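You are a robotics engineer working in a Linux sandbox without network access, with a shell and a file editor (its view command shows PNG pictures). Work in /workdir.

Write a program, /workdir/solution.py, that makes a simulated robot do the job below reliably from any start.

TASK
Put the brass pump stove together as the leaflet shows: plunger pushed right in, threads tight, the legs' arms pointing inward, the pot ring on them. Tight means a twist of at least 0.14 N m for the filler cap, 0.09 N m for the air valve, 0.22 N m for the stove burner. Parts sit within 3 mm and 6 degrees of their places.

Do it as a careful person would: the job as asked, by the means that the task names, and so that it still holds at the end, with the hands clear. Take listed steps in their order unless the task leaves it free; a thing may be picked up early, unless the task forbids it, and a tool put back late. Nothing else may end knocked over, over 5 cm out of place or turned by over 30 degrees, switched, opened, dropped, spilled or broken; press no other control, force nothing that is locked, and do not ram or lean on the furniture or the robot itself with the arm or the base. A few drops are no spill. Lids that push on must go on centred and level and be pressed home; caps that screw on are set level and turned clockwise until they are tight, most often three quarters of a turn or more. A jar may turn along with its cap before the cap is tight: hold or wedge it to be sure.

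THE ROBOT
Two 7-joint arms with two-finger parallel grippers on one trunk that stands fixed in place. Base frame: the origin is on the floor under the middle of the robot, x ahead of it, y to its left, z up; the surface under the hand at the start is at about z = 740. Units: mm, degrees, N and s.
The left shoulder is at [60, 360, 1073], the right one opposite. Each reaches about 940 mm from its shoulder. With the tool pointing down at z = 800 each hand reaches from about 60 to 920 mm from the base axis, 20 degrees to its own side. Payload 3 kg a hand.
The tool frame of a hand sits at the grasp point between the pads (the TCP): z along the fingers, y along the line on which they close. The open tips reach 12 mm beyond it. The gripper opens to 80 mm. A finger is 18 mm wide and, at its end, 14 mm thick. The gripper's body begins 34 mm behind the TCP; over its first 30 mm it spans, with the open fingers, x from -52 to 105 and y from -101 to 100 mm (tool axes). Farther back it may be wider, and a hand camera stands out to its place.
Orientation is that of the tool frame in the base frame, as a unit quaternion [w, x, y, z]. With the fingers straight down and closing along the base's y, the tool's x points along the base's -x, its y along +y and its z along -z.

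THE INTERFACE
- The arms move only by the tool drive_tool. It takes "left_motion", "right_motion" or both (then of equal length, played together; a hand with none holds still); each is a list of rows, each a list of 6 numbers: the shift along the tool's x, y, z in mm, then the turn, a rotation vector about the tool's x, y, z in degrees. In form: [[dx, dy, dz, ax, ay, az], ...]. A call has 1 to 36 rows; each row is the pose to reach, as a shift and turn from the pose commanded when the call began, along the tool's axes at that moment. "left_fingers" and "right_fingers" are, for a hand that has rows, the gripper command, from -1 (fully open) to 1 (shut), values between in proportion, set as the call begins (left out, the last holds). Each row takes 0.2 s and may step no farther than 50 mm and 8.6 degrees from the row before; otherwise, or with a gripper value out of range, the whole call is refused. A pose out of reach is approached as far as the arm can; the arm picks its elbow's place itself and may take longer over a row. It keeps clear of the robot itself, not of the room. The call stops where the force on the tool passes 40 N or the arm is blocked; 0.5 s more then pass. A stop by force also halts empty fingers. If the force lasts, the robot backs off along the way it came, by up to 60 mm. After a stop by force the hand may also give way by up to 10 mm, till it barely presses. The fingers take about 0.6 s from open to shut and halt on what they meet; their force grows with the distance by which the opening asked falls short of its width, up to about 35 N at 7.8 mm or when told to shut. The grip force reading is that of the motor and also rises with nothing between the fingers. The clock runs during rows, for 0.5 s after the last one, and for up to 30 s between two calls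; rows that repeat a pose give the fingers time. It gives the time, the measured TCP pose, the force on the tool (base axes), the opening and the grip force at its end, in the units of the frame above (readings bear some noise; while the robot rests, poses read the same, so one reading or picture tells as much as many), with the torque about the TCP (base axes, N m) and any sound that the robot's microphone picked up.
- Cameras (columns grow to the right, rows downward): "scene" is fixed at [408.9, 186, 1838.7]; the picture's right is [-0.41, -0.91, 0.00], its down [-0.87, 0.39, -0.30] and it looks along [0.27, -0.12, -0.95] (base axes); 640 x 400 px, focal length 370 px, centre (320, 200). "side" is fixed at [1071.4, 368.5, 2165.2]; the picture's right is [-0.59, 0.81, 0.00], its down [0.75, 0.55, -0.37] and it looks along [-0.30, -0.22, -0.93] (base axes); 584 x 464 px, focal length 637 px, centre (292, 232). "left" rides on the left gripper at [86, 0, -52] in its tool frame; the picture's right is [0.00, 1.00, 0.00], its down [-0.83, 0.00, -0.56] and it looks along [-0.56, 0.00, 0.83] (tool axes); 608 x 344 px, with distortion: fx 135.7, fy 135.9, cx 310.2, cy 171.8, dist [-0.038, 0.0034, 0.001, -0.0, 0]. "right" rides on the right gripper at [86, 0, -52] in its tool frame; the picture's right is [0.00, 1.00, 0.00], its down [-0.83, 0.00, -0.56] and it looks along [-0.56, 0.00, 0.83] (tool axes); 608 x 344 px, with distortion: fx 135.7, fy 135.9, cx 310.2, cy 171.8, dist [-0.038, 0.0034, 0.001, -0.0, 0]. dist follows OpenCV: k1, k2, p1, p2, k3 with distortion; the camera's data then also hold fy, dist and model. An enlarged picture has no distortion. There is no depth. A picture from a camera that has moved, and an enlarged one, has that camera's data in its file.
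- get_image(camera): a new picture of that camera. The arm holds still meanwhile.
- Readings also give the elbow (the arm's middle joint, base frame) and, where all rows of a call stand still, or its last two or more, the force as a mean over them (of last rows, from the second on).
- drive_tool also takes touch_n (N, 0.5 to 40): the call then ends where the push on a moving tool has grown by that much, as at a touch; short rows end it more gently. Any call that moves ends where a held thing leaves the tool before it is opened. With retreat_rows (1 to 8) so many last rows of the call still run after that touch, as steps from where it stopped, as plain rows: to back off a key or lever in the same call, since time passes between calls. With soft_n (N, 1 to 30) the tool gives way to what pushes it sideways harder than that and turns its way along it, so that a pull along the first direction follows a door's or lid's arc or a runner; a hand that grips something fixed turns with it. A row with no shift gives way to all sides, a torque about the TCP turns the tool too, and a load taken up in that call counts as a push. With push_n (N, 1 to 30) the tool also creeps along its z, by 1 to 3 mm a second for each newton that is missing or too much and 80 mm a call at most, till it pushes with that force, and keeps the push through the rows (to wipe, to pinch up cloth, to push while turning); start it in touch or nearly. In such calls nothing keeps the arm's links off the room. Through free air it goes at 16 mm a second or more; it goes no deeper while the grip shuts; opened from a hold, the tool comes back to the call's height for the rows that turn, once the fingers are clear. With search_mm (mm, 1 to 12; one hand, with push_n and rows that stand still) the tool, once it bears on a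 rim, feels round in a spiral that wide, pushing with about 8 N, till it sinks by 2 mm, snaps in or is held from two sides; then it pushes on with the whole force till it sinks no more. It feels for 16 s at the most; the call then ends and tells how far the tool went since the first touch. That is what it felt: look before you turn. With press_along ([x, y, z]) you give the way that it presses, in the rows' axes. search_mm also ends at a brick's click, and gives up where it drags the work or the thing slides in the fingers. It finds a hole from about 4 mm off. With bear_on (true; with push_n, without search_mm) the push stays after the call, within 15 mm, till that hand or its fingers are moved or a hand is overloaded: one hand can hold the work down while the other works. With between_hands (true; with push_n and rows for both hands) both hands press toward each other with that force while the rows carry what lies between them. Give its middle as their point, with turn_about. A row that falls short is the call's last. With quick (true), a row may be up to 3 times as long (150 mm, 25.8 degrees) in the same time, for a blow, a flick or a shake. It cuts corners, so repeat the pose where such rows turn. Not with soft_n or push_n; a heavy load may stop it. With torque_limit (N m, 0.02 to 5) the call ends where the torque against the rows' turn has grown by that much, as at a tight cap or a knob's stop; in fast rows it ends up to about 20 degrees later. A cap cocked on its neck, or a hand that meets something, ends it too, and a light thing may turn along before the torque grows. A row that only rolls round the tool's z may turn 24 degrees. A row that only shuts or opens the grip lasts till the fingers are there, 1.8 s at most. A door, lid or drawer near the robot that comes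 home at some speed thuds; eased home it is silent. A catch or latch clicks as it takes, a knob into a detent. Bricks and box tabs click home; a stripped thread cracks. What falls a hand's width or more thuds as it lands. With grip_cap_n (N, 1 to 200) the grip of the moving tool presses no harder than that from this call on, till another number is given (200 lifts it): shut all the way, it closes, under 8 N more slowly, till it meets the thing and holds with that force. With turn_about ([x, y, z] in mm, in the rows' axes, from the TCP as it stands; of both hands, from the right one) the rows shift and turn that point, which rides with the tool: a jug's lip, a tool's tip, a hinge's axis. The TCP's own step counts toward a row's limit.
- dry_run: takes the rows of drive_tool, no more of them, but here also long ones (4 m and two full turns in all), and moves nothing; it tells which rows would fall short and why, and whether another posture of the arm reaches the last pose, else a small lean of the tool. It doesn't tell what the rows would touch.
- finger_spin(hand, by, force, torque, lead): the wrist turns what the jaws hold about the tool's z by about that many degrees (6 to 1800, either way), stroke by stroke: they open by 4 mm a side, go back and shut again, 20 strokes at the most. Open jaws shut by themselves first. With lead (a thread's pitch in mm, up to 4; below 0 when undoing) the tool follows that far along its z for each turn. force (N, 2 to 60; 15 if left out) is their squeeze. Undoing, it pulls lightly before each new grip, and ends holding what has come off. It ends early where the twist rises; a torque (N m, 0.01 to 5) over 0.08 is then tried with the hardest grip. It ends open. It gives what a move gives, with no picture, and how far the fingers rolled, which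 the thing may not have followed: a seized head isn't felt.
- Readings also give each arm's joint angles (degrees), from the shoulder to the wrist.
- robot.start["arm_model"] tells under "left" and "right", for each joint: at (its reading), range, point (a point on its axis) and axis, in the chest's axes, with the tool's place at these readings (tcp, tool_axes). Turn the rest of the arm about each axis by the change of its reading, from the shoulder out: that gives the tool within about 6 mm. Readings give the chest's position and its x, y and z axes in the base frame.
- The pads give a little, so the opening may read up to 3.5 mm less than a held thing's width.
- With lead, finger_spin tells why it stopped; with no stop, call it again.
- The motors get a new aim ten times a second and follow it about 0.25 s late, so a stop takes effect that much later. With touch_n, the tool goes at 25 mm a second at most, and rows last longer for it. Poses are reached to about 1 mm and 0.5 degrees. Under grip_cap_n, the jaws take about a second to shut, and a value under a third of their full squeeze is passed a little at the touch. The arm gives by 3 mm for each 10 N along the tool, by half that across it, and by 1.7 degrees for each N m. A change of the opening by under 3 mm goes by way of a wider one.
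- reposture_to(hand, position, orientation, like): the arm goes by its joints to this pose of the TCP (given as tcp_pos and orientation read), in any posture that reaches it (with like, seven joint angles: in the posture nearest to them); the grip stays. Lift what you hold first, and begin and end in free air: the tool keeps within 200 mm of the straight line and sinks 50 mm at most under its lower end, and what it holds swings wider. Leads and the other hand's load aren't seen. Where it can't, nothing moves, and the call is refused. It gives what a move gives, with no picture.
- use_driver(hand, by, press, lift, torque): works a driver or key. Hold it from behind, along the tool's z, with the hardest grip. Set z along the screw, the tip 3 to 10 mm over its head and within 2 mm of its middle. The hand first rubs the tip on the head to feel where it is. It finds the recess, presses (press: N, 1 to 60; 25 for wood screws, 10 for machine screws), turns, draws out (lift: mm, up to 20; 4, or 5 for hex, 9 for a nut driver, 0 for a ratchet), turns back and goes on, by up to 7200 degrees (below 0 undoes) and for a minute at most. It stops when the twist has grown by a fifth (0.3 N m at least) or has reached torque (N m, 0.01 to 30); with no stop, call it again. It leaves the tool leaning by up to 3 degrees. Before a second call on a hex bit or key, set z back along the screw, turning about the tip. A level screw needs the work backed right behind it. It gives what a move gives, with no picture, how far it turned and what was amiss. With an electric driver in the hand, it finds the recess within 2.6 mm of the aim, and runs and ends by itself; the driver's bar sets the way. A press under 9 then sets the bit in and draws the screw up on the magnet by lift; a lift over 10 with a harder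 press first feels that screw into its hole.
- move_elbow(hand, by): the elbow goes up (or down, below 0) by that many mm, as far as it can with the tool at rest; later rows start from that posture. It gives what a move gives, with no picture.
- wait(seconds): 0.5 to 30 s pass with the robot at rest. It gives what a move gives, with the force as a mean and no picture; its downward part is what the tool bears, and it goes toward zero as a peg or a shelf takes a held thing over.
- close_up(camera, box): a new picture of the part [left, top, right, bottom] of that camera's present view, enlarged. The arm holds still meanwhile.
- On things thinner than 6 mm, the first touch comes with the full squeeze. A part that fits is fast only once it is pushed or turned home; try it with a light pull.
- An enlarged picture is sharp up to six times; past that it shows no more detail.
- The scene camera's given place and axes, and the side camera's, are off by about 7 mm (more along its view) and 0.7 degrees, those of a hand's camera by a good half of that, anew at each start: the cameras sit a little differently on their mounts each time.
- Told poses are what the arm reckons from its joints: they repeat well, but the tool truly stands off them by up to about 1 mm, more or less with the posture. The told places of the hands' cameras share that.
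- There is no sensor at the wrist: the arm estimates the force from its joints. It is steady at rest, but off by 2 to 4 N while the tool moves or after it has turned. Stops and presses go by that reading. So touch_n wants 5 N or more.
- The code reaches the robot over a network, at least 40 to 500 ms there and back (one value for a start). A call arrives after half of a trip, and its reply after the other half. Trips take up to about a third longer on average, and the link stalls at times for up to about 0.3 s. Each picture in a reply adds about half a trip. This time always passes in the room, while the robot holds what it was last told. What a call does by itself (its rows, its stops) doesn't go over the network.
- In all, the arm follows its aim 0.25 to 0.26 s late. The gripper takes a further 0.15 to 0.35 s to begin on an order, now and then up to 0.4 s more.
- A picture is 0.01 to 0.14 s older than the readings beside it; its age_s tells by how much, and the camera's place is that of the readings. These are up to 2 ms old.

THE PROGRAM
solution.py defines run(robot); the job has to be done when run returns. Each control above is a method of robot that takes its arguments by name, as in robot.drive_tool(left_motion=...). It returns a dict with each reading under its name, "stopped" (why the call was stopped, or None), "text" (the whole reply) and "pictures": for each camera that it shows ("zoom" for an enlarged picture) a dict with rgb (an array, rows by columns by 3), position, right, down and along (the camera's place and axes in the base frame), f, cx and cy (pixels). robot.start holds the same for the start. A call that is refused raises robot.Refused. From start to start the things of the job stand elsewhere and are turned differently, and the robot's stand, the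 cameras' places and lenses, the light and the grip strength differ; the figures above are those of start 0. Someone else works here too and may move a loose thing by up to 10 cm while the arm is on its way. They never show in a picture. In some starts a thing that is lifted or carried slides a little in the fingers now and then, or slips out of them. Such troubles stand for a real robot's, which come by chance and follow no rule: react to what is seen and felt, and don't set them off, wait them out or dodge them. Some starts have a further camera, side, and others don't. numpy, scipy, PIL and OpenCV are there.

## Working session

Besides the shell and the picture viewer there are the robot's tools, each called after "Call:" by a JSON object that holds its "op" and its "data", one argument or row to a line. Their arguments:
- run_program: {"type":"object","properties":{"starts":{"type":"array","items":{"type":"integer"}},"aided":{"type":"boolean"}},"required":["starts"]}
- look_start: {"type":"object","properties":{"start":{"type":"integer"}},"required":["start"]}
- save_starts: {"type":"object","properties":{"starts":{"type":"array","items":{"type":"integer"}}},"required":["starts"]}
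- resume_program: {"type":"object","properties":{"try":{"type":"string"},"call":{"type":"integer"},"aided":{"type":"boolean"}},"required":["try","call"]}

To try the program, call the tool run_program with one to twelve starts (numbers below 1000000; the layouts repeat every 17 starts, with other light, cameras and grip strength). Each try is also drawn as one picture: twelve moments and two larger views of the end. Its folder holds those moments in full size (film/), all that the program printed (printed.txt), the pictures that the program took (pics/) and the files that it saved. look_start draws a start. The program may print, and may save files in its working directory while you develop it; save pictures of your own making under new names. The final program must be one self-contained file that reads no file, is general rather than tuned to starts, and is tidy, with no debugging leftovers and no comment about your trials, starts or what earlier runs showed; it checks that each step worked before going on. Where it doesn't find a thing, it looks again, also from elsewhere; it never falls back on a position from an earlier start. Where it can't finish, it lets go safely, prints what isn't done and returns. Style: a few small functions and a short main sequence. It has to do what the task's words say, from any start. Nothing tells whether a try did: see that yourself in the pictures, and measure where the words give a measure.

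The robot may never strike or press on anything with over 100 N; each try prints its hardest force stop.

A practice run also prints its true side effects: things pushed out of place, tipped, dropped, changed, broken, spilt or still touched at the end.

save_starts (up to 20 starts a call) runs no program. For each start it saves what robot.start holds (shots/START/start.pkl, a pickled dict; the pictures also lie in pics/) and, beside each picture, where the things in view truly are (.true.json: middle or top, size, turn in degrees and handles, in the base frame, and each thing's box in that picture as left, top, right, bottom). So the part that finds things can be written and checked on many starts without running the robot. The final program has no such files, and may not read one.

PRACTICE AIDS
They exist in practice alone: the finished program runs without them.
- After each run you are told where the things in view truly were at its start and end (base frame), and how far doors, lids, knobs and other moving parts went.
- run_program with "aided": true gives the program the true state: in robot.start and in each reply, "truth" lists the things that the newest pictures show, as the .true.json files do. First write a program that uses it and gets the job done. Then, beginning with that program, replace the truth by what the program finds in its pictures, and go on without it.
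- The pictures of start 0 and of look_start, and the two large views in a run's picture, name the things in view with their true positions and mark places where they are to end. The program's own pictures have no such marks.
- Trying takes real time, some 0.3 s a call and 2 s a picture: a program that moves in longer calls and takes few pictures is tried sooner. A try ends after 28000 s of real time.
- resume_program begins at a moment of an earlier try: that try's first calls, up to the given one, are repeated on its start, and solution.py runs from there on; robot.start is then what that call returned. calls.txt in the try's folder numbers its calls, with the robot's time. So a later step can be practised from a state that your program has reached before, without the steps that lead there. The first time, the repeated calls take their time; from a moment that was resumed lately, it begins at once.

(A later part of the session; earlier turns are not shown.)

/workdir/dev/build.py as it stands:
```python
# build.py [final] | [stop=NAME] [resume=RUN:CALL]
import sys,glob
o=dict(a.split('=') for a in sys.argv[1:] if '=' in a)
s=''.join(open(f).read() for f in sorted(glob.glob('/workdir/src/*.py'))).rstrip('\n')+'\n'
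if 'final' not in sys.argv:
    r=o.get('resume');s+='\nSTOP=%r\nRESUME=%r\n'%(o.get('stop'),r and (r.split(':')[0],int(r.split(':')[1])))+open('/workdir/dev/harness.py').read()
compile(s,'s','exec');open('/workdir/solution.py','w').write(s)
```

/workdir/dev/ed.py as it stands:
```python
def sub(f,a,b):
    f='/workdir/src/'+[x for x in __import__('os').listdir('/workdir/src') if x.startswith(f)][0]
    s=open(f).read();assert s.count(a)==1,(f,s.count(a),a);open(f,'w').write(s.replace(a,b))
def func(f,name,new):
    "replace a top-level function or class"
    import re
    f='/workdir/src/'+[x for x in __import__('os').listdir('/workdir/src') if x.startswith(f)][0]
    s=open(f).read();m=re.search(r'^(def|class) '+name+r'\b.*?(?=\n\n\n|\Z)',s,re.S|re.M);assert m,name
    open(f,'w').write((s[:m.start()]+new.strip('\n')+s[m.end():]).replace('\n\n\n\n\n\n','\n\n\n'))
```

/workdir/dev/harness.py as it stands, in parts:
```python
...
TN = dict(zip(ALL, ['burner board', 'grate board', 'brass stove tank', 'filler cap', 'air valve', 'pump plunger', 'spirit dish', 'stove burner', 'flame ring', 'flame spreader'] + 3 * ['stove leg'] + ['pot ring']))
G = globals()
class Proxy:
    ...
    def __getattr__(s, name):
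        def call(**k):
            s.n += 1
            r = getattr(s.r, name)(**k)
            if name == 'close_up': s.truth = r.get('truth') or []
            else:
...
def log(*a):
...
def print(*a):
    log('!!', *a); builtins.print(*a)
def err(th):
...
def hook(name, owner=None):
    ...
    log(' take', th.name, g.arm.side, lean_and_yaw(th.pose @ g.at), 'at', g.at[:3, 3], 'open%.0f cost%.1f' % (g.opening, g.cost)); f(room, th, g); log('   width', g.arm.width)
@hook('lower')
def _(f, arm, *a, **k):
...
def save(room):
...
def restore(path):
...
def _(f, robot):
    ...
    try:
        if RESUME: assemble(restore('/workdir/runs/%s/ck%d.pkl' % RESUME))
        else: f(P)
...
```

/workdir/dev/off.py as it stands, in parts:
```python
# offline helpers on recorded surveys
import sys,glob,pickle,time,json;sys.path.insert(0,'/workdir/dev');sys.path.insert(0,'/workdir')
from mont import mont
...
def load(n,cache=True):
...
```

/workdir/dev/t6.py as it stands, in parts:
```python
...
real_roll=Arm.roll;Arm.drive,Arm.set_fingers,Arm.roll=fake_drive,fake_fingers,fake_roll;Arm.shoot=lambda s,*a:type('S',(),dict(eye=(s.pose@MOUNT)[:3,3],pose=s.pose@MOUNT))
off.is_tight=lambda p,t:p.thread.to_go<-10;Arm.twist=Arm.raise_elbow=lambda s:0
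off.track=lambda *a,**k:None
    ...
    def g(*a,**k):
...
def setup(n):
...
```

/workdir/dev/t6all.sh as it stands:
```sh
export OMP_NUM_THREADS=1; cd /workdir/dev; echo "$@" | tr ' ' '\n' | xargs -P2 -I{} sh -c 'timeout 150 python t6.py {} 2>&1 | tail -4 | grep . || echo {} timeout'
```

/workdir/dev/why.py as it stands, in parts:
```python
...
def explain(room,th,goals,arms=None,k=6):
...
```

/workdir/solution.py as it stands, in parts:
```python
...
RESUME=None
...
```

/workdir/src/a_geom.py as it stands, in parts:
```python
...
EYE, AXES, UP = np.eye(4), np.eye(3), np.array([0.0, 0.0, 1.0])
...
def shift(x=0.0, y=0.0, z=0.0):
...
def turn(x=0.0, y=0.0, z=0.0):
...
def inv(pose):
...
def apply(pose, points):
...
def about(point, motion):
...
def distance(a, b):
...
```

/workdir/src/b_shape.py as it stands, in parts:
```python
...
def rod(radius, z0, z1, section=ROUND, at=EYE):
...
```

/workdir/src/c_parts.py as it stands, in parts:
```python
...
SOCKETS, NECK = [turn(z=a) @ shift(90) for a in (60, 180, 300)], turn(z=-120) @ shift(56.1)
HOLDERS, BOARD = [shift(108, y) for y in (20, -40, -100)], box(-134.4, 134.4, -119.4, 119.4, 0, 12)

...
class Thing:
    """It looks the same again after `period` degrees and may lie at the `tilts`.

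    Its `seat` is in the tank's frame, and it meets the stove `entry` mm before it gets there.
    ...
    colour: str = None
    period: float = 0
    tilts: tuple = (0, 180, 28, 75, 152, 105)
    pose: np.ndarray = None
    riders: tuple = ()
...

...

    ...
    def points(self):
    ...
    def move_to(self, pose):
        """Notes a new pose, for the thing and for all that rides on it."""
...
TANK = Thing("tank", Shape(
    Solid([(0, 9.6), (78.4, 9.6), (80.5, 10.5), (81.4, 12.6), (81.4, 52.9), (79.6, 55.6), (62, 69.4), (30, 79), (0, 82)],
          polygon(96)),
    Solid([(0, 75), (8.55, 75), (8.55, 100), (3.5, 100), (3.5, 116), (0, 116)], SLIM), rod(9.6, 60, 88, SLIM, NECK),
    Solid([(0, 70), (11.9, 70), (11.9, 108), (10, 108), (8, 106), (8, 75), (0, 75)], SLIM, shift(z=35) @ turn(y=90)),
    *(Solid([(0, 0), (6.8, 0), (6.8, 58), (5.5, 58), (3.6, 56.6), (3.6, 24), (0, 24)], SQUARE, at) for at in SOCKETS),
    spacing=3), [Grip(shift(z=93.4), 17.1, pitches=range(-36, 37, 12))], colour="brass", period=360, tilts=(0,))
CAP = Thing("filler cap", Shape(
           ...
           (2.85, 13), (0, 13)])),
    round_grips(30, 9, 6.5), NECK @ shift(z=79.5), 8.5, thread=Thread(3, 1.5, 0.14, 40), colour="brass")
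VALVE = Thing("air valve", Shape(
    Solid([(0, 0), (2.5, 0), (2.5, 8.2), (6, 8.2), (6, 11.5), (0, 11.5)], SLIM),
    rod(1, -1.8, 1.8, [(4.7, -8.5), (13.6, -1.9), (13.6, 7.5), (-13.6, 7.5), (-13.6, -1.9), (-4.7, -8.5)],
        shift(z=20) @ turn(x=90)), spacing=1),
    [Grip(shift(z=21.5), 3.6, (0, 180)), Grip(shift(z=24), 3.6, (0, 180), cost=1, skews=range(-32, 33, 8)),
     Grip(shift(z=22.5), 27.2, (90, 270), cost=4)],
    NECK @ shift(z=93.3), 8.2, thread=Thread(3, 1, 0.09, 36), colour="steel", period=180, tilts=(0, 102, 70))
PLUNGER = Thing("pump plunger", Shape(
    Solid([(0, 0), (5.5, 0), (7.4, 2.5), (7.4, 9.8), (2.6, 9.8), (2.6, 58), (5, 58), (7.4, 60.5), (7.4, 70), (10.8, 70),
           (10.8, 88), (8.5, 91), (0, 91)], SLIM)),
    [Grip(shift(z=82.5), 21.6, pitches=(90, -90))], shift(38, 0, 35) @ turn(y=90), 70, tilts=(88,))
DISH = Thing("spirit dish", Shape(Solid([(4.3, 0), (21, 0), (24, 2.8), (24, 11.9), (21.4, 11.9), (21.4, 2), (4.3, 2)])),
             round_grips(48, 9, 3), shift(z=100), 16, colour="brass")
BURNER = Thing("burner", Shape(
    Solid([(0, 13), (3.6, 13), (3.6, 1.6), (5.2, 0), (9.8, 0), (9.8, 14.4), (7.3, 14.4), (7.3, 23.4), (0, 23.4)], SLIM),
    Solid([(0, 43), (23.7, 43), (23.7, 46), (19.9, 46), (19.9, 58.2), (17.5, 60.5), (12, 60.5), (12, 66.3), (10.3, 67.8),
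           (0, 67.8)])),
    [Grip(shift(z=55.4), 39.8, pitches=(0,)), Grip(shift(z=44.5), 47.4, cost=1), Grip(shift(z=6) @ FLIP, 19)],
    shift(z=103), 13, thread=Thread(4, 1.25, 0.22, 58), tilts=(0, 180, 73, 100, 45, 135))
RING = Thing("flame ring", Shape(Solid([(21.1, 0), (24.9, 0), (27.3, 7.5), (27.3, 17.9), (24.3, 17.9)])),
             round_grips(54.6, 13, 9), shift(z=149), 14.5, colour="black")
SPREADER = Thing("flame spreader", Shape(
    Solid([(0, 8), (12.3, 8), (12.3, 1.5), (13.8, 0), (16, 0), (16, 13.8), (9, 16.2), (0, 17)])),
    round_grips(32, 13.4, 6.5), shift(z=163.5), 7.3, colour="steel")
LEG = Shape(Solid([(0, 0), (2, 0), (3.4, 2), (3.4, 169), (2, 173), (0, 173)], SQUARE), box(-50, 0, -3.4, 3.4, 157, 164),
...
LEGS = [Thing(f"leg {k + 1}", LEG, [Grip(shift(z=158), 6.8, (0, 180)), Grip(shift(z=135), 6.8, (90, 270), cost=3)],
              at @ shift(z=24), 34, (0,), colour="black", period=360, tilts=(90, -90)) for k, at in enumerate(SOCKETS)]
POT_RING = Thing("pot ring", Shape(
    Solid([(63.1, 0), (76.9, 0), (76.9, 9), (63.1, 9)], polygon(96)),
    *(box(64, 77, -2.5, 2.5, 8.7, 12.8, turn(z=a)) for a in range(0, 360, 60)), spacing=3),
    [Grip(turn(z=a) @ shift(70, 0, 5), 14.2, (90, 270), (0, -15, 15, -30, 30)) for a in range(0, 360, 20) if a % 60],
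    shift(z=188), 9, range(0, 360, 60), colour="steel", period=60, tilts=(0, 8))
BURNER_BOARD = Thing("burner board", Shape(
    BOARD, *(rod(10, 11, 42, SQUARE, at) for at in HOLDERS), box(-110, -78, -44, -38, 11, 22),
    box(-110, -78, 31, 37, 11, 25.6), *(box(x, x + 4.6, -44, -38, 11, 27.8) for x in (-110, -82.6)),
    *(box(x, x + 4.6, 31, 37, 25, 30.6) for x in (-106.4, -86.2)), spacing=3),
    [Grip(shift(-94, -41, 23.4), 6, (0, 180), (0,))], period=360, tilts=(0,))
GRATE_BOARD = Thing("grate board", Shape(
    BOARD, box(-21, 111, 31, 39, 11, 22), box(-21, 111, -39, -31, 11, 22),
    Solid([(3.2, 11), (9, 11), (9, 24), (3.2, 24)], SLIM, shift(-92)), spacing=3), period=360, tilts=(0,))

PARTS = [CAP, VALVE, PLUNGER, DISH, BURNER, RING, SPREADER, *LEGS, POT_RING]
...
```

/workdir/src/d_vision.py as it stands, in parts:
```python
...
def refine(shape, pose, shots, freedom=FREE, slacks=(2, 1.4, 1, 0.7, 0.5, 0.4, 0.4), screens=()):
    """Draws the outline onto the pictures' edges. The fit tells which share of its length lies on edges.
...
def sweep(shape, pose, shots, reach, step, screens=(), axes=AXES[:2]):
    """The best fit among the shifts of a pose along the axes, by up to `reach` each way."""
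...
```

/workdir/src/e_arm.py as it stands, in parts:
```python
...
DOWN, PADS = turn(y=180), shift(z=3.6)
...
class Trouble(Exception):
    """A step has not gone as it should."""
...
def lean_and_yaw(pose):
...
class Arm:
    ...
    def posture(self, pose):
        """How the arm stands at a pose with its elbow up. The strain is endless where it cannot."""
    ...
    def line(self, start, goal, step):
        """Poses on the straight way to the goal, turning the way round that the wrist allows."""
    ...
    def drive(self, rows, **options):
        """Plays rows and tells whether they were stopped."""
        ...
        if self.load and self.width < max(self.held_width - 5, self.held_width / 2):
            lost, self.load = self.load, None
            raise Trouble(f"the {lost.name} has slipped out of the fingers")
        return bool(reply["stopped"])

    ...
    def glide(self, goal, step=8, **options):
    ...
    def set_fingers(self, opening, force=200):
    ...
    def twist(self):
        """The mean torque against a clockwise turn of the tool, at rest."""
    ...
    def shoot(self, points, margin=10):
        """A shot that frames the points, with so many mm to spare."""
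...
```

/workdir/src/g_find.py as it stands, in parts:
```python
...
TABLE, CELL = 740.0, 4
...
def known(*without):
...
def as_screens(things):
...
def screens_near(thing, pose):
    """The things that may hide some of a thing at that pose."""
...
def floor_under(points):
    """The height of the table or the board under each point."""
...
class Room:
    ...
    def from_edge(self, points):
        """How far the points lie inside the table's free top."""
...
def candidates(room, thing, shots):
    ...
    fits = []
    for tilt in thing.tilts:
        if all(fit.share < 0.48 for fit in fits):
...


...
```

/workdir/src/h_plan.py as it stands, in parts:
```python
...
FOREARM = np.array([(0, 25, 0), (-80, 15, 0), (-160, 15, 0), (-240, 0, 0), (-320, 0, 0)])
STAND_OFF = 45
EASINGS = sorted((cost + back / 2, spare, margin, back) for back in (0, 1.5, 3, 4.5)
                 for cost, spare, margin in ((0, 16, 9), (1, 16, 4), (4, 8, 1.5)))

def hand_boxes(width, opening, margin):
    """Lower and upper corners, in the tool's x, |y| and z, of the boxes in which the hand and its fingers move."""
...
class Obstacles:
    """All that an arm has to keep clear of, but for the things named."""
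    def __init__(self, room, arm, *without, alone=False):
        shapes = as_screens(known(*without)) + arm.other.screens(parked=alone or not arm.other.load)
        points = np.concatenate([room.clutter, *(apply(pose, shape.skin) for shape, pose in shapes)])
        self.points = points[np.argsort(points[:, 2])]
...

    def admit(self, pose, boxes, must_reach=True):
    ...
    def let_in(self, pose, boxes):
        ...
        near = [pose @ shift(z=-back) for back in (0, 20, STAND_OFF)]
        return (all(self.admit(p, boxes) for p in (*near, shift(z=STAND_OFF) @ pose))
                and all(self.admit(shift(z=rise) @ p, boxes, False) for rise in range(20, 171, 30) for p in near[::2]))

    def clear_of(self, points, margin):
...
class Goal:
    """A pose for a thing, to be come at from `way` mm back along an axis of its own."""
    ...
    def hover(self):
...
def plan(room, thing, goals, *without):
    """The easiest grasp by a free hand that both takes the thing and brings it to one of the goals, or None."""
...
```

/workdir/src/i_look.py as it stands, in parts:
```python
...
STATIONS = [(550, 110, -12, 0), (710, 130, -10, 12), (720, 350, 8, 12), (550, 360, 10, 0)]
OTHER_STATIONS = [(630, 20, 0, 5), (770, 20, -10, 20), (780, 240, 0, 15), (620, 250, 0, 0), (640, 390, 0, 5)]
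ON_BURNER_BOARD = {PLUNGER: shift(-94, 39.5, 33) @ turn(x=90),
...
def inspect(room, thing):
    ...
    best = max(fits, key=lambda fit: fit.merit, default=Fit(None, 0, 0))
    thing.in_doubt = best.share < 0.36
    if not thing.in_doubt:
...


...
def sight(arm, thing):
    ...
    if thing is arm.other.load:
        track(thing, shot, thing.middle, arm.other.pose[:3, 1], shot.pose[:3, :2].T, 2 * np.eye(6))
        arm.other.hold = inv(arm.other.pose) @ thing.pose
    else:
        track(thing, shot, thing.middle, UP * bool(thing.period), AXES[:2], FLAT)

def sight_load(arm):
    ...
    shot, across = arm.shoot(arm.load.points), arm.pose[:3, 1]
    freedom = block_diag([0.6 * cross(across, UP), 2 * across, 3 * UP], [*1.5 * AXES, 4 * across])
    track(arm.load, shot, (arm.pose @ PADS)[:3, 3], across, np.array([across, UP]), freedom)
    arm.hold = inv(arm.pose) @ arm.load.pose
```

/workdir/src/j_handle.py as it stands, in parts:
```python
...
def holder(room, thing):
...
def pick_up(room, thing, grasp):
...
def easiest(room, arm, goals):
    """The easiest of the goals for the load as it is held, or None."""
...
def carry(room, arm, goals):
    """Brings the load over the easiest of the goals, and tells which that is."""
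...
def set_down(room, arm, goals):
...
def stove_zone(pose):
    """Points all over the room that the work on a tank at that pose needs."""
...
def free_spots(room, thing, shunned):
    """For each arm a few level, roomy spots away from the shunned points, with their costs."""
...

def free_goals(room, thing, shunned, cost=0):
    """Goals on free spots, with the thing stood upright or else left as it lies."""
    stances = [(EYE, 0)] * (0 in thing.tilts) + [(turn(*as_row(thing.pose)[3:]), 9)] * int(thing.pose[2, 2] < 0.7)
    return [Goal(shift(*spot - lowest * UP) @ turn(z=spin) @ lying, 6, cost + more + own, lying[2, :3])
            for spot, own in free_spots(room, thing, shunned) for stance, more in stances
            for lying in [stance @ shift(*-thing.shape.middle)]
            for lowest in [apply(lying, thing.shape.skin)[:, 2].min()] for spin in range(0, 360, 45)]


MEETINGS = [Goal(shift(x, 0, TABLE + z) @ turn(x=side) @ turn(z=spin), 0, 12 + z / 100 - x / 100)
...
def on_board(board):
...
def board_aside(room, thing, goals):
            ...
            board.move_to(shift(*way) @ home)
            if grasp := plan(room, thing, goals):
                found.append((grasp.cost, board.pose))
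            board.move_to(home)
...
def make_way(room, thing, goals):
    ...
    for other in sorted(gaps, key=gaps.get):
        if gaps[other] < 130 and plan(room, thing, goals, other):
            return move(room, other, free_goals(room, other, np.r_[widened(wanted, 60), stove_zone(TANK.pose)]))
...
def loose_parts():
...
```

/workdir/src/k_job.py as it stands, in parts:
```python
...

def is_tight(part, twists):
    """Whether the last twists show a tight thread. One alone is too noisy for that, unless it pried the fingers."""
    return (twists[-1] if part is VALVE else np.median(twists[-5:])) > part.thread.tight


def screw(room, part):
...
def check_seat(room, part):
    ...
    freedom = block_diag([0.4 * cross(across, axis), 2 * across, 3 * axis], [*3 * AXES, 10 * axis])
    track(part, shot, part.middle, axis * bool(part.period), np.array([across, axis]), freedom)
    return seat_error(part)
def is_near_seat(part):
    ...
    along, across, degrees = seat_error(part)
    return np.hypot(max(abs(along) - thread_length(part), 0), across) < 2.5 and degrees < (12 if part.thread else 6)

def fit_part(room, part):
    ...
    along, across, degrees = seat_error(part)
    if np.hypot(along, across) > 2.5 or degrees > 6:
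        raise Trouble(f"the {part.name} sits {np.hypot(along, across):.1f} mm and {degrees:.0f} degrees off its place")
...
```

```bash
cd /workdir; cat > /tmp/e.py <<'EOF'
import sys;sys.path.insert(0,'/workdir/dev')
from ed import *
sub('c','rod(1, -1.8, 1.8,','rod(1, -1.65, 1.65,')
sub('i','(770, 20, -10, 20)','(740, 40, -20, 16)')
sub('i','best.share < 0.36','best.share < 0.42')
func('h','route','''
def raised(arm, pose, height):
    """The pose lifted to a height, or as far toward it as the arm easily reaches."""
    poses = (shift(z=rise) @ pose for rise in np.arange(height - pose[2, 3], 1, -15))
    return next((lifted for lifted in poses if arm.posture(lifted).strain < max(arm.posture(pose).strain, 0.8)), pose)


def route(room, arm, goal, step):
    """Poses that lead up, over or round all that is in the way, and down to the goal."""
    obstacles = Obstacles(room, arm, arm.load)

    def free(start, end, margin, load_margin):
        boxes = hand_boxes(arm.width, arm.width, margin)
        return all((not arm.load or obstacles.clear_of(apply(pose @ arm.hold, arm.load.shape.shell), load_margin))
                   and obstacles.admit(pose, boxes) and obstacles.admit(shift(z=-margin) @ pose, boxes, False)
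                   for pose in arm.line(start, end, 14 if arm.load else 20)[:-1])

    for margin, (*aside, rise) in product((18, 6, -3), DETOURS):
        height = min(arm.pose[2, 3], goal[2, 3]) + rise
        first, last = raised(arm, arm.pose, height), raised(arm, goal, height)
        between = [first, *arm.line(first, last, 20)]
        middle = between[len(between) // 2]
        middle = shift(*aside, max(height - middle[2, 3], 0)) @ middle
        if (all(free(*ends, margin, max(margin + 6, 6)) for ends in ((middle, last), (middle, first)))
                and all(free(*ends, min(margin, 0), min(margin, 2)) for ends in ((arm.pose, first), (last, goal)))):
            corners = [arm.pose, first, middle, last, goal]
            return [pose for a, b in zip(corners, corners[1:]) if a is not b
                    for pose in arm.line(a, b, step) + [b] * (b is not middle)]
    raise Trouble(f"there is no free way for the {arm.side} arm")
''')
sub('h','''STAND_OFF = 45
''','''STAND_OFF = 45
DETOURS = sorted(product((0, -80, -160), (0, -120, 120), range(0, 331, 30)), key=lambda way: np.abs(way) @ [2, 2, 1])
''')
func('i','track','''
def track(thing, shot, pivot, axes, slides, freedom):
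    """Corrects the pose of a thing that may have turned about one of the axes and slid a little along two ways."""
    screens, stride = screens_near(thing, thing.pose), np.degrees(3.5 / thing.shape.radius)
    turns = [EYE, *(about(pivot, turn(*k * stride * axis)) for axis in axes for k in range(-6, 7) if k)]
    rough = max((sweep(thing.shape, motion @ thing.pose, [shot], 10, 1.25, screens, slides) for motion in turns),
                key=lambda fit: fit.share)
    stay, jump = (refine(thing.shape, pose, [shot], freedom, screens=screens) for pose in (thing.pose, rough.pose))
    way = distance(*(apply(fit.pose, thing.shape.middle) for fit in (stay, jump)))
    fit = jump if jump.share > stay.share + min(0.02 + 0.02 * way, 0.12) else stay
    if fit.share < 0.28:
        raise Trouble(f"the {thing.name} is not where it was thought to be")
    thing.move_to(fit.pose)
''')
sub('i','thing.middle, arm.other.pose[:3, 1], shot','thing.middle, [arm.other.pose[:3, 1]], shot')
sub('i','UP * bool(thing.period), AXES[:2]','[UP] * bool(thing.period), AXES[:2]')
sub('i','(arm.pose @ PADS)[:3, 3], across, np.array([across, UP]), freedom)','(arm.pose @ PADS)[:3, 3], axes, np.array([across, UP]), freedom)')
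sub('i','''    freedom = block_diag([0.6''','''    axes = [across, UP] if arm.load is POT_RING else [across]
    freedom = block_diag([0.6''')
sub('k','axis * bool(part.period), np','[axis] * bool(part.period), np')
sub('e','''            lost, self.load = self.load, None
''','''            lost, self.load = self.load, None
            lost.move_to(shift(z=(floor_under(lost.points) - lost.points[:, 2]).max()) @ lost.pose)
''')
EOF
python /tmp/e.py; cat > dev/q.py <<'EOF'
from why import *
r,room=setup(sys.argv[1]);th=LEGS[1];G=seat_goals(th);g=plan(room,th,G);pick_up(room,th,g);a=g.arm
ob=Obstacles(room,a,th);t=time.time()
print([(*(p@a.hold)[:3,3].round().astype(int).tolist(),int(ob.tree.query(apply(p@a.hold,th.shape.skin))[0].min())) for p in route(room,a,G[0].hover()@inv(a.hold),28)][::2],time.time()-t)
EOF
cd dev; python q.py 028_start7:2454; cat > q.py <<'EOF'
from why import *
r,room=setup(sys.argv[1]);place_tank(room,TANK)
for p in PARTS[:6]:p.pose=TANK.pose@p.seat
TANK.riders=tuple(PARTS[:6]);th=SPREADER
for a in room.arms:a.pose=a.home
print(th.middle,TANK.pose[:2,3],BURNER_BOARD.pose[:2,3],[l.pose[:2,3] for l in LEGS],room.walls)
G=seat_goals(th)+free_goals(room,th,stove_zone(TANK.pose),8)
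explain(room,th,G,k=5);print(plan(room,th,G,BURNER_BOARD,*LEGS))
EOF
python q.py 11 | cut -c1-200; python q.py 15 | cut -c1-200
```

```text
[(851, -335, 820, 37), (851, -335, 865, 53), (851, -335, 887, 53), (829, -292, 907, 96), (807, -250, 927, 139), (785, -207, 947, 125), (764, -164, 967, 84), (741, -119, 977, 50), (716, -71, 977, 44), (692, -23, 977, 59), (667, 25, 977, 77), (655, 49, 977, 92), (655, 49, 927, 62), (655, 49, 878, 58), (655, 49, 828, 30)] 0.9753391742706299
[ 926.96 -229.17  748.47] [660.  20.] [ 744.15 -251.23] [array([ 852.69, -231.44]), array([ 852.57, -291.44]), array([ 852.46, -351.44])] [-564.  684.]
flame spreader 9
   r 11.6 [  9. -35.  15.] {0: 'box4:1', 1: 'box3:1', 2: 'reach'}
   r 11.7 [  0. -36.   0.] {0: 'box4:2', 1: 'box3:2', 2: 'reach'}
   r 12.0 [ -9. -35. -15.] {0: 'box3:boar', 1: 'box3:2', 2: 'box3:1'}
   r 12.0 [ 18. -31.  30.] {0: 'box3:boar', 1: 'box3:1', 2: 'box3:1'}
   r 12.7 [ -9. -35. 165.] {0: 'box3:boar', 1: 'box3:2', 2: 'box3:1'}
Grasp(arm=<off.Arm object at 0x7f3d6df0b110>, at=array([[ 0.78, -0.26,  0.57, -2.9 ],
       [-0.21, -0.97, -0.15,  0.78],
       [ 0.59,  0.  , -0.81, 17.53],
       [ 0.  ,  0.  ,  0.  ,  1.  ]]), width=32, cost=np.float64(14.451768029191966), skew=0, opening=48.0)
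[868.   -60.   748.47] [680.  60.] [ 745. -200.] [array([ 853.5, -180. ]), array([ 853.5, -240. ]), array([ 853.5, -300. ])] [-512.  736.]
flame spreader 38
   r 7.3 [  7. -23.  17.] {0: 'box0:boar', 1: 'box3:1', 2: 'box3:1'}
   r 7.6 [ 13. -20.  32.] {0: 'box0:boar', 1: 'box4:1', 2: 'box3:1'}
   r 8.3 [  9. -29.  17.] {0: 'box0:boar', 1: 'box3:1', 2: 'box3:1'}
   r 8.7 [ 16. -25.  32.] {0: 'box0:boar', 1: 'box4:1', 2: 'box3:1'}
   r 8.9 [  1. -30.   2.] {0: 'box0:boar', 1: 'box7:boar'}
Grasp(arm=<off.Arm object at 0x7f7b1cddf110>, at=array([[-0.65, -0.71, -0.29,  1.04],
       [-0.65,  0.71, -0.29,  1.04],
       [ 0.41,  0.  , -0.91, 16.69],
       [ 0.  ,  0.  ,  0.  ,  1.  ]]), width=32, cost=np.float64(10.907978405372655), skew=0, opening=48.0)
```

```bash
cd /workdir/dev; cat > q.py <<'EOF'
from why import *
r,room=setup(sys.argv[1]);TANK.pose=shift(*eval(sys.argv[2]),TABLE)@turn(z=-90)
for p in PARTS[:6]:p.pose=TANK.pose@p.seat
TANK.riders=tuple(PARTS[:6]);th=SPREADER
G=seat_goals(th)+free_goals(room,th,stove_zone(TANK.pose),8)
board,home=BURNER_BOARD,BURNER_BOARD.pose;board.riders=on_board(board);print([t.name for t in board.riders],POT_RING.middle)
others = cKDTree(np.concatenate([other.points for other in known(board, *board.riders)]));print(others.query(board.points)[0].min())
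for way in [(0,-30,0),(0,-60,0),(0,-120,0),(0,-150,0),(0,-180,0),(-60,-150,0),(-60,0,0)]:
    swept = np.concatenate([board.points + share * np.array(way) for share in (0.3, 0.6, 1)])
    board.move_to(shift(*way)@home);g=plan(room,th,G);print(way,others.query(swept)[0].min().round(),room.from_edge(swept).min().round(),g and g.cost)
    if way[1]==-150:explain(room,th,G,k=4)
    board.move_to(home)
EOF
python q.py 11 660,20| cut -c1-200; python q.py 15 680,60| cut -c1-200
```

```text
['leg 1', 'leg 2', 'leg 3'] [863.95 205.74 755.39]
31.537248998060413
(0, -30, 0) 39.0 58.0 None
(0, -60, 0) 40.0 58.0 None
(0, -120, 0) 40.0 58.0 None
(0, -150, 0) 40.0 51.0 None
flame spreader 9
   r 11.6 [  9. -35.  15.] {0: 'box7:boar', 1: 'box7:boar', 2: 'reach'}
   r 11.7 [  0. -36.   0.] {0: 'table/wall', 1: 'table/wall', 2: 'reach'}
   r 12.0 [ -9. -35. -15.] {0: 'table/wall', 1: 'table/wall'}
   r 12.0 [ 18. -31.  30.] {0: 'box7:boar', 1: 'box7:boar', 2: 'box4:1'}
(0, -180, 0) 40.0 21.0 None
(-60, -150, 0) 58.0 0.0 None
flame spreader 9
   r 11.6 [  9. -35.  15.] {0: 'box7:boar', 1: 'box7:boar', 2: 'reach'}
   r 11.7 [  0. -36.   0.] {0: 'table/wall', 1: 'table/wall', 2: 'reach'}
   r 12.0 [ -9. -35. -15.] {0: 'table/wall', 1: 'table/wall'}
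   r 12.0 [ 18. -31.  30.] {0: 'box7:boar', 1: 'box7:boar'}
(-60, 0, 0) 32.0 0.0 None
['leg 1', 'leg 2', 'leg 3'] [827. 407. 768.]
9.676389250639597
(0, -30, 0) 18.0 59.0 None
(0, -60, 0) 27.0 59.0 None
(0, -120, 0) 44.0 59.0 None
(0, -150, 0) 53.0 47.0 None
flame spreader 38
   r 7.3 [  7. -23.  17.] {'0 box0:ring': 14, '0 reach': 48, '0 box0:boar': 10}
   r 7.6 [ 13. -20.  32.] {'0 box0:ring': 14, '0 reach': 46, '0 box0:boar': 12}
   r 8.3 [  9. -29.  17.] {0: 'table/wall'}
   r 8.7 [ 16. -25.  32.] {0: 'table/wall'}
(0, -180, 0) 62.0 17.0 None
(-60, -150, 0) 55.0 0.0 None
flame spreader 38
   r 7.3 [  7. -23.  17.] {'0 box0:ring': 14, '0 reach': 48, '0 box0:boar': 10}
   r 7.6 [ 13. -20.  32.] {'0 box0:ring': 14, '0 reach': 46, '0 box0:boar': 12}
   r 8.3 [  9. -29.  17.] {0: 'table/wall'}
   r 8.7 [ 16. -25.  32.] {0: 'table/wall'}
(-60, 0, 0) 16.0 0.0 None
```

```bash
cd /workdir; cat > /tmp/e.py <<'EOF'
import sys;sys.path.insert(0,'/workdir/dev')
from ed import *
sub('c','''    """It looks the same again after `period` degrees and may lie at the `tilts`.
''','''    """It looks the same again after `period` degrees, lies still at the `tilts` and may lean at the `leanings`.
''')
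sub('c','''    tilts: tuple = (0, 180, 28, 75, 152, 105)
''','''    tilts: tuple = (0,)
    leanings: tuple = ()
''')
sub('c','''HOLDERS, BOARD =''','''DISC = {"tilts": (0, 180), "leanings": (28, 75, 152, 105)}
HOLDERS, BOARD =''')
sub('c','colour="brass", period=360, tilts=(0,))','colour="brass", period=360)')
sub('c','0.14, 40), colour="brass")','0.14, 40), colour="brass", **DISC)')
sub('c','tilts=(0, 102, 70))','tilts=(0, 102), leanings=(70,))')
sub('c','16, colour="brass")','16, colour="brass", **DISC)')
sub('c','tilts=(0, 180, 73, 100, 45, 135))','tilts=(0, 180), leanings=(73, 100, 45, 135))')
sub('c','14.5, colour="black")','14.5, colour="black", **DISC)')
sub('c','7.3, colour="steel")','7.3, colour="steel", **DISC)')
sub('c','period=60, tilts=(0, 8))','period=60, leanings=(8,))')
sub('c','(0,))], period=360, tilts=(0,))','(0,))], period=360)')
sub('c','spacing=3), period=360, tilts=(0,))','spacing=3), period=360)')
sub('g','for tilt in thing.tilts:','for tilt in thing.tilts + thing.leanings:')
sub('i','for tilt in thing.tilts:','for tilt in thing.tilts + thing.leanings:')
func('j','free_goals','''
def free_goals(room, thing, shunned, cost=0):
    """Goals on free spots, with the thing upright or, at a price, in another way that it lies still."""
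    stances = [(turn(x=tilt) @ turn(z=spin) @ shift(*-thing.shape.middle), cost + 9 * bool(tilt))
               for tilt in thing.tilts for spin in range(0, 360, (thing.period or 30) if tilt % 180 else 360)]
    return [Goal(shift(*spot - lowest * UP) @ turn(z=yaw) @ lying, 6, price + own, lying[2, :3])
            for (spot, own), (lying, price) in product(free_spots(room, thing, shunned), stances)
            for lowest, yaw in product([apply(lying, thing.shape.skin)[:, 2].min()], range(0, 360, 45))]
''')
func('j','fetch','''
def stopovers(room, thing):
    """Goals at which the thing can be passed to the other hand, and goals at which it can be set down."""
    spots = free_goals(room, thing, stove_zone(TANK.pose), 30 if thing in (VALVE, PLUNGER, *LEGS) else 8)
    return MEETINGS * int(thing.pose[2, 2] < -0.2), spots * (thing is not TANK)


def fetch(room, thing, goals):
    """Gives an arm that holds the thing so that it can reach one of the goals.

    Where no single grasp will do, the thing is first set down in a better place or passed to the other hand.
    """
    for _ in range(7):
        arm, (meetings, spots) = holder(room, thing), stopovers(room, thing)
        if not arm and (grasp := plan(room, thing, goals + meetings + spots * (thing in loose_parts()))):
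            pick_up(room, thing, grasp)
        elif not arm:
            make_way(room, thing, goals)
        elif (goal := easiest(room, arm, goals + meetings + spots)) in goals:
            return arm
        elif goal in meetings and carry(room, arm, [goal]) and (grasp := plan(room, thing, goals)):
            pick_up(room, thing, grasp)
        else:
            set_down(room, arm, spots)
    raise Trouble(f"no hand can get a good hold of the {thing.name}")
''')
sub('j','''            if grasp := plan(room, thing, goals):
                found''','''            if grasp := plan(room, thing, sum(stopovers(room, thing), goals)):
                found''')
sub('j','''plan(room, thing, goals, other):''','''plan(room, thing, sum(stopovers(room, thing), goals), other):''')
EOF
python /tmp/e.py; cd dev; cat > q.py <<'EOF'
from why import *
r,room=setup(sys.argv[1]);TANK.pose=shift(*eval(sys.argv[2]),TABLE)@turn(z=-90)
for p in PARTS[:6]:p.pose=TANK.pose@p.seat
TANK.riders=tuple(PARTS[:6]);th=SPREADER;G=seat_goals(th)
g=plan(room,th,G+MEETINGS);pick_up(room,th,g);goal=carry(room,g.arm,MEETINGS);print(g.at.round(1),lean_and_yaw(g.arm.pose),g.arm.pose[:3,:])
explain(room,th,G,[g.arm.other],k=14)
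EOF
python q.py 9 660,-20| cut -c1-160
```

```text
[[-0.  -1.   0.  -0. ]
 [ 1.  -0.   0.   0. ]
 [ 0.   0.   1.   2.9]
 [ 0.   0.   0.   1. ]] [ 90.  -0. -30.] [[  -0.87    0.5     0.    640.  ]
 [   0.      0.      1.      2.9 ]
 [   0.5     0.87    0.   1010.  ]]
flame spreader 243
   l 4.7 [-90.  -0.  45.] {0: 'box0:room/arm'}
   l 4.7 [-90.  -0.  60.] {0: 'box0:room/arm', 4: 'box0:room/arm'}
   l 4.7 [-90.  -0.  30.] {0: 'box0:room/arm'}
   l 4.7 [-90.  -0.  75.] {0: 'box0:room/arm', 4: 'box0:room/arm'}
   l 4.7 [-90.  -0.  15.] {0: 'box0:room/arm', 3: 'box0:room/arm'}
   l 4.7 [-90.  -0.  90.] {0: 'box0:room/arm', 4: 'box0:room/arm'}
   l 4.8 [-90.  -0.  -0.] {0: 'box0:room/arm', 3: 'box0:room/arm'}
   l 4.8 [-90.  -0. 105.] {4: 'box0:room/arm'}
   l 4.8 [-88.   9. -21.] {0: 'box0:room/arm', 3: 'box0:room/arm', 4: 'box0:room/arm'}
   l 4.8 [-90.   9.  -6.] {0: 'box0:room/arm', 3: 'box0:room/arm'}
   l 4.8 [-90.  -0. -15.] {0: 'box0:room/arm', 3: 'box0:room/arm', 4: 'box0:room/arm'}
   l 4.8 [-84.   2. 104.] {4: 'box0:room/arm'}
   l 4.9 [-87.   8. -35.] {0: 'box0:room/arm', 3: 'box0:room/arm', 4: 'box0:room/arm'}
   l 4.9 [-91.   9.   9.] {0: 'box0:room/arm', 3: 'box0:room/arm'}
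```

```bash
cd /workdir; cat > /tmp/e.py <<'EOF'
import sys;sys.path.insert(0,'/workdir/dev')
from ed import *
sub('h','''        shapes = as_screens(known(*without)) + arm.other.screens(parked=alone or not arm.other.load)
''','''        self.alone = alone or not arm.other.load
        shapes = as_screens(known(*without)) + arm.other.screens(parked=self.alone)
''')
sub('h','''        return (all(self.admit(p, boxes) for p in (*near, shift(z=STAND_OFF) @ pose))
                and all(self.admit(shift(z=rise) @ p, boxes, False) for rise in range(20, 171, 30) for p in near[::2]))
''','''        exits = near[::2] if self.alone else near[2:]
        return (all(self.admit(p, boxes) for p in (*near, shift(z=STAND_OFF) @ exits[0]))
                and all(self.admit(shift(z=rise) @ p, boxes, False) for rise in range(20, 171, 30) for p in exits))
''')
func('k','is_tight','''
def is_tight(part, twists):
    """Whether the last twists show a tight thread. One alone is too noisy for that, unless it pried the fingers."""
    return (twists[-1] if part is VALVE else np.median(twists[-5:])) > part.thread.tight or part.thread.to_go < -140
''')
sub('c','''    period: float = 0
''','''    play: float = 2.5
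    period: float = 0
''')
sub('c','colour="black", period=360','colour="black", play=7, period=360')
sub('k','across) < 2.5 and','across) < part.play and')
sub('k','across) > 2.5 or','across) > part.play or')
EOF
python /tmp/e.py; python - <<'EOF'
f='/workdir/dev/harness.py';s=open(f).read()
s=s.replace("""            s.n += 1
""","""            s.n += 1
            if s.last.get('time_s', 0) - s.start.get('time_s', 0) > LIMIT or len(TROUBLES) > MAXT: raise SystemExit
""").replace("    log('!!', *a); builtins.print(*a)","    log('!!', *a); builtins.print(*a); TROUBLES.append(a)").replace("G = globals()","G = globals(); TROUBLES = []")
s=s.replace("""@hook('lower')""","""@hook('pick_up')
def _(f, room, th, g):
    f(room, th, g)
    if th.name in DROP:
        DROP.remove(th.name); a = g.arm; log('   DROP', th.name); a.load = None; a.set_fingers(a.width + 5); a.set_fingers(0); a.load = th; a.glide(a.pose)
@hook('lower')""")
s=s.replace("        if RESUME: assemble(restore('/workdir/runs/%s/ck%d.pkl' % RESUME))","        if RESUME: G.get('experiment', assemble)(restore('/workdir/runs/%s/ck%d.pkl' % RESUME))")
open(f,'w').write(s)
f='/workdir/dev/build.py';s=open(f).read()
s=s.replace("+open('/workdir/dev/harness.py').read()","+'LIMIT=%s\\nMAXT=%s\\nDROP=%r\\n'%(o.get('limit',2000),o.get('maxt',6),o.get('drop','').split(','))+open('/workdir/dev/harness.py').read()+(open(o['exp']).read() if 'exp' in o else '')").replace("[resume=RUN:CALL]","[resume=RUN:CALL] [limit=SIMSECS] [maxt=TROUBLES] [drop=NAME,NAME] [exp=FILE with experiment(room)]")
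open(f,'w').write(s)
EOF
python dev/build.py stop=burner; (sh dev/t6all.sh 9 11 14 15 2 4 > /tmp/t6a.txt 2>&1 &)
```

```text
(no output)
```

Call:
{"op": "run_program", "data": {
  "starts": [7],
  "aided": true
}}

```text
start 7: the program ran to its end; ended at 1027 s after 515 calls; force stops 0; side effects: none; picture: runs/029_start7/film.png
truly, at the start (base frame, mm): brass stove tank middle [865.0, 10.0, 798.0], turned -90.0 degrees; pump plunger middle [649.0, -307.0, 773.0], turned -178.0 degrees; spirit dish middle [633.0, 99.0, 746.0], turned 39.0 degrees; flame ring middle [728.0, -299.0, 761.0], turned -88.0 degrees; flame spreader middle [660.0, -77.0, 748.0], turned 142.0 degrees; stove leg middle [822.0, -276.0, 838.0], turned 2.0 degrees; stove leg middle [823.0, -336.0, 838.0], turned 2.0 degrees; stove leg middle [825.0, -396.0, 838.0], turned 2.0 degrees; pot ring middle [799.0, 288.0, 768.0], turned -90.0 degrees; filler cap middle [760.0, 155.0, 757.0], turned 71.0 degrees; air valve middle [572.0, 221.0, 754.0], turned 66.0 degrees; stove burner middle [733.0, -97.0, 774.0], turned -152.0 degrees; grate board middle [754.0, 288.0, 752.0], turned -90.0 degrees; burner board middle [743.0, -298.0, 761.0], turned -88.0 degrees
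truly, at the end (base frame, mm): brass stove tank middle [665.0, -50.0, 798.0], turned -79.0 degrees; pump plunger middle [680.0, -127.0, 775.0], turned -169.0 degrees; spirit dish middle [665.0, -45.0, 846.0], turned -99.0 degrees; flame ring middle [728.0, -299.0, 761.0], turned -88.0 degrees; flame spreader middle [671.0, 204.0, 760.0], turned 141.0 degrees; stove leg middle [822.0, -276.0, 838.0], turned 2.0 degrees; stove leg middle [823.0, -336.0, 838.0], turned 2.0 degrees; stove leg middle [825.0, -396.0, 838.0], turned 2.0 degrees; pot ring middle [799.0, 288.0, 768.0], turned -90.0 degrees; filler cap middle [611.0, -27.0, 830.0], turned -140.0 degrees; air valve middle [611.0, -27.0, 847.0], turned 146.0 degrees; stove burner middle [703.0, -483.0, 774.0], turned 163.0 degrees; burner board middle [743.0, -298.0, 761.0], turned -88.0 degrees; grate board middle [754.0, 288.0, 752.0], turned -90.0 degrees; stove leaflet middle [1067.0, 73.0, 873.0], turned -90.0 degrees
Trouble: the tank has slipped out of the fingers.
Trouble: the tank has slipped out of the fingers.
Trouble: the filler cap is not where it was thought to be.
```

```bash
cd /workdir; python dev/lg.py 029_start7 | cut -c1-300; cat /tmp/t6a.txt; ls runs/029_start7/ck*
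```

```text
== 029_start7
#85 150s PLACE_TANK TANK; take burner R^0; low0.2; take spreader L^0; low0.2; take tank L^24; low1.5; take tank L^0
  #144 stop stopped in row 8 (left hand): the held thing left the tool; the commanded p
  #144 !! Trouble: the tank has slipped out of the fingers.; take tank L^0
  #158 stop stopped in row 8 (left hand): the held thing left the tool; the commanded p
  #158 !! Trouble: the tank has slipped out of the fingers.
#165 394s CAP; take cap L^23
  #169 sight cap sh 0.07/0.10 d [0 0 0] [0 0 0] ERR[65.4 49.7 5.7] tilt 35/0
  #169 !! Trouble: the cap is not where it was thought to be.
  #182 inspect cap False sh 0.25/0.16/0.12 [760.4 155.7 756.7] tilt35 yaw0 d0 ERR[65.4 49.7 5.7] tilt 35/0; take cap L^0; low4.4; seat[4. 0.1 0.4]; 0.00@-124; 0.14@-139; 0.01@-139; 0.11@-140; 0.06@-140; 0.09@-140; -0.03@-140; 0.02@-140; 0.17@-140; seat[-0.7 0.1 0.2]
#351 707s VALVE; take valve L^0; low3.1; seat[3.2 0.2 0.4]; 0.00@148; 0.39@146
  #479 check_seat valve sh 0.29/0.65 d [0 0 -0.2] [-0.1 -0.3 15.2] ERR[0.3 0.1 -0.2] tilt 0/0 yaw0.3; seat[-0.2 0 0.3]
#479 924s PLUNGER; take plunger R^0; low0.3; seat[0 1. 0.7]
#498 974s DISH; take dish L^12; low0.0; seat[-0.7 0.9 1.1]
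#515 1025s BURNER
#515 1025s END CPU163 REAL988
11 cpu43 sim752 tank:L>(660,20,-90) cap:L valv:L^29>^29 plun:R dish:L burn:R^5>^6 ring:R boar:R (714,-341) spre:R^35>^35(784,-180,-45) spre:R boar:R (744,-251) 1:R^7>^6 2:R^7>^6 3:R^7>^5 pot:L^7>
9 cpu69 sim741 dish:L>(768,444,45) tank:R^23>^23(660,-20,-90) cap:L valv:L plun:R dish:L burn:R^13>^59 ring:R spre:R>^89 spre:L^89 1:R^7>^5 2:R^7>^5 3:R^7>^6 pot:L>
14 cpu40 sim770 tank:L>(660,0,-90) cap:L^7>^24 valv:L plun:R dish:L boar:R (748,-386) burn:R^35>^35 boar:R (748,-266) ring:R spre:R^6>^89 spre:L^89 1:R^7>^6 2:R^7>^5 3:R^7>^5 pot:L>
15 cpu46 sim790 cap:L>(704,316,45) tank:L^11>^11(680,60,-75) cap:L valv:L plun:R dish:L burn:L ring:R boar:R (745,-230) spre:R^23>^23(656,-404,-45) spre:R boar:R (745,-200) 1:R^14>^11 2:R^8>^6 3:R^8>^5 pot:L>
4 cpu25 sim694 tank:R>(660,20,-90) cap:L valv:L^23>^23 plun:R dish:L burn:R^35>^35 ring:R spre:L^25>^6 1:R^7>^6 2:R^7>^6 3:R^7>^5 pot:L>
2 cpu66 sim851 burn:R>(736,-484,-45) tank:L^12>^11(660,-20,-90) cap:L pot:L>(752,492,90) valv:L^29>^30 plun:R dish:L burn:R ring:R boar:R (755,-401) spre:R^23>^23(784,-244,-45) spre:R boar:R (755,-311) 1:R^8>^5 2:R^8>^5 3:R^14>^12 pot:L>
runs/029_start7/ck165.pkl
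runs/029_start7/ck351.pkl
runs/029_start7/ck479.pkl
runs/029_start7/ck498.pkl
runs/029_start7/ck515.pkl
runs/029_start7/ck85.pkl
```

```bash
cd /workdir
cat > dev/x1.py <<'EOF'
class Done(Exception): pass
@hook('stroke')
def _(f, arm, th, *a):
    if th.thread.to_go < 5: G['A'] = arm; raise Done
    return f(arm, th, *a)
def experiment(room):
    try: fit_part(room, BURNER)
    except Done: pass
    a = A; save(room); base = a.pose
    for name, deg, step, push in [('plain', 40, 5, 0), ('plain', 40, 5, 0), ('p18', 18, 5, 18), ('p18', 18, 5, 18), ('p18long', 50, 5, 18), ('p18long', 50, 5, 18), ('p30long', 50, 5, 30), ('p30long', 50, 5, 30), ('p30fast', 60, 20, 30), ('p30fast', 60, 20, 30)]:
        a.glide(base @ turn(z=-60)); a.set_fingers(0); n = deg // step; ff = P.last[a.side + '_finger_force']
        a.drive(np.outer(np.arange(1, n + 1) / n, [0, 0, 0, 0, 0, deg]), **({'push_n': push} if push else {}))
        t0 = -a.pose[:3, 2] @ P.last[a.side + '_torque']; F = P.last[a.side + '_ft_force']; z = a.pose[2, 3]; w = a.width
        h = a.twist(); a.set_fingers(58); o = a.twist(); a.shoot(TANK.points)
        log('X', name, 'grip', ff, w, 'z%.1f' % z, F, '%.2f %.2f' % (t0 - o, h - o), [t['yaw'] for t in P.truth if t['name'] in (TN[TANK], TN[BURNER])])
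EOF
python dev/build.py resume=029_start7:515 exp=dev/x1.py
```

```text
(no output)
```

Call:
{"op": "resume_program", "data": {
  "try": "029_start7",
  "call": 515,
  "aided": true
}}

```text
start 7: the program ran to its end; ended at 1333 s after 172 calls; force stops 4, the hardest at 40 N; side effects: none; picture: runs/030_start7/film.png
truly, at the start (base frame, mm): brass stove tank middle [865.0, 10.0, 798.0], turned -90.0 degrees; pump plunger middle [649.0, -307.0, 773.0], turned -178.0 degrees; spirit dish middle [633.0, 99.0, 746.0], turned 39.0 degrees; flame ring middle [728.0, -299.0, 761.0], turned -88.0 degrees; flame spreader middle [660.0, -77.0, 748.0], turned 142.0 degrees; stove leg middle [822.0, -276.0, 838.0], turned 2.0 degrees; stove leg middle [823.0, -336.0, 838.0], turned 2.0 degrees; stove leg middle [825.0, -396.0, 838.0], turned 2.0 degrees; pot ring middle [799.0, 288.0, 768.0], turned -90.0 degrees; filler cap middle [760.0, 155.0, 757.0], turned 71.0 degrees; air valve middle [572.0, 221.0, 754.0], turned 66.0 degrees; stove burner middle [733.0, -97.0, 774.0], turned -152.0 degrees; grate board middle [754.0, 288.0, 752.0], turned -90.0 degrees; burner board middle [743.0, -298.0, 761.0], turned -88.0 degrees
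truly, at the end (base frame, mm): brass stove tank middle [665.0, -47.0, 798.0], turned -82.0 degrees; pump plunger middle [676.0, -124.0, 775.0], turned -172.0 degrees; spirit dish middle [665.0, -42.0, 846.0], turned -103.0 degrees; flame ring middle [728.0, -299.0, 761.0], turned -88.0 degrees; flame spreader middle [671.0, 204.0, 760.0], turned 141.0 degrees; stove leg middle [822.0, -276.0, 838.0], turned 2.0 degrees; stove leg middle [823.0, -336.0, 838.0], turned 2.0 degrees; stove leg middle [825.0, -396.0, 838.0], turned 2.0 degrees; pot ring middle [799.0, 288.0, 768.0], turned -90.0 degrees; filler cap middle [612.0, -21.0, 830.0], turned -143.0 degrees; air valve middle [612.0, -21.0, 847.0], turned 143.0 degrees; stove burner middle [664.0, -41.0, 877.0], turned 174.0 degrees; burner board middle [743.0, -298.0, 761.0], turned -88.0 degrees; grate board middle [754.0, 288.0, 752.0], turned -90.0 degrees; stove leaflet middle [1067.0, 73.0, 873.0], turned -90.0 degrees
```

```bash
cd /workdir; grep -E " X |stop s" runs/030_start7/log.txt | cut -c1-130; python - <<'EOF'
import pickle,glob
for f in sorted(glob.glob('/workdir/runs/030_start7/s[0-9]*.pkl')):
    d=pickle.load(open(f,'rb'))
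    if d['tag']=='check_seat':print([t['yaw'] for t in d['truth'] if t['name'] in('brass stove tank','stove burner')])
EOF
```

```text
#528 1058s    stop stopped in row 12 (right hand): the force on the tool changed by as much as
#588 1174s X plain grip 21.9 39.5 z902.2 [-2.0, 1.9, -3.0] 0.22 0.10 [-79.0, -175.0]
#599 1192s X plain grip 21.9 39.2 z901.3 [-6.5, 2.0, -0.8] 0.34 0.21 [-80.0, -178.0]
#610 1209s X p18 grip 22.1 39.2 z901.3 [-1.7, 0.3, 15.4] 0.37 0.17 [-80.0, -179.0]
#621 1226s X p18 grip 22.4 46.9 z886.7 [-5.1, 2.2, 11.5] 0.38 0.24 [-80.0, -180.0]
#632 1245s X p18long grip 21.7 35.7 z876.6 [-3.9, 7.4, 7.7] 0.12 0.23 [-80.0, 180.0]
#643 1264s X p18long grip 21.9 47.6 z881.4 [-5.2, 6.9, 9.9] 0.53 0.35 [-81.0, 177.0]
#646 1271s    stop stopped in row 8 (right hand): the force on the tool passed its limit at 40
#654 1282s X p30long grip 21.9 33.2 z878.4 [-0.6, 4.6, -3.0] 0.06 0.09 [-79.0, 179.0]
#657 1288s    stop stopped in row 5 (right hand): the force on the tool passed its limit at 40
#665 1299s X p30long grip 21.8 39.2 z901.4 [-2.9, 0.9, 3.3] -0.03 -0.04 [-79.0, 179.0]
#668 1305s    stop stopped in row 3 (right hand): the force on the tool passed its limit at 40
#676 1315s X p30fast grip 22.2 39.5 z901.3 [-3.2, 1.2, -0.8] -0.04 0.02 [-80.0, 176.0]
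#679 1321s    stop stopped in row 3 (right hand): the force on the tool passed its limit at 40
#687 1331s X p30fast grip 22.6 39.5 z901.5 [-2.8, 0.9, -2.2] 0.05 0.06 [-82.0, 174.0]
[-79.0, -155.0]
```

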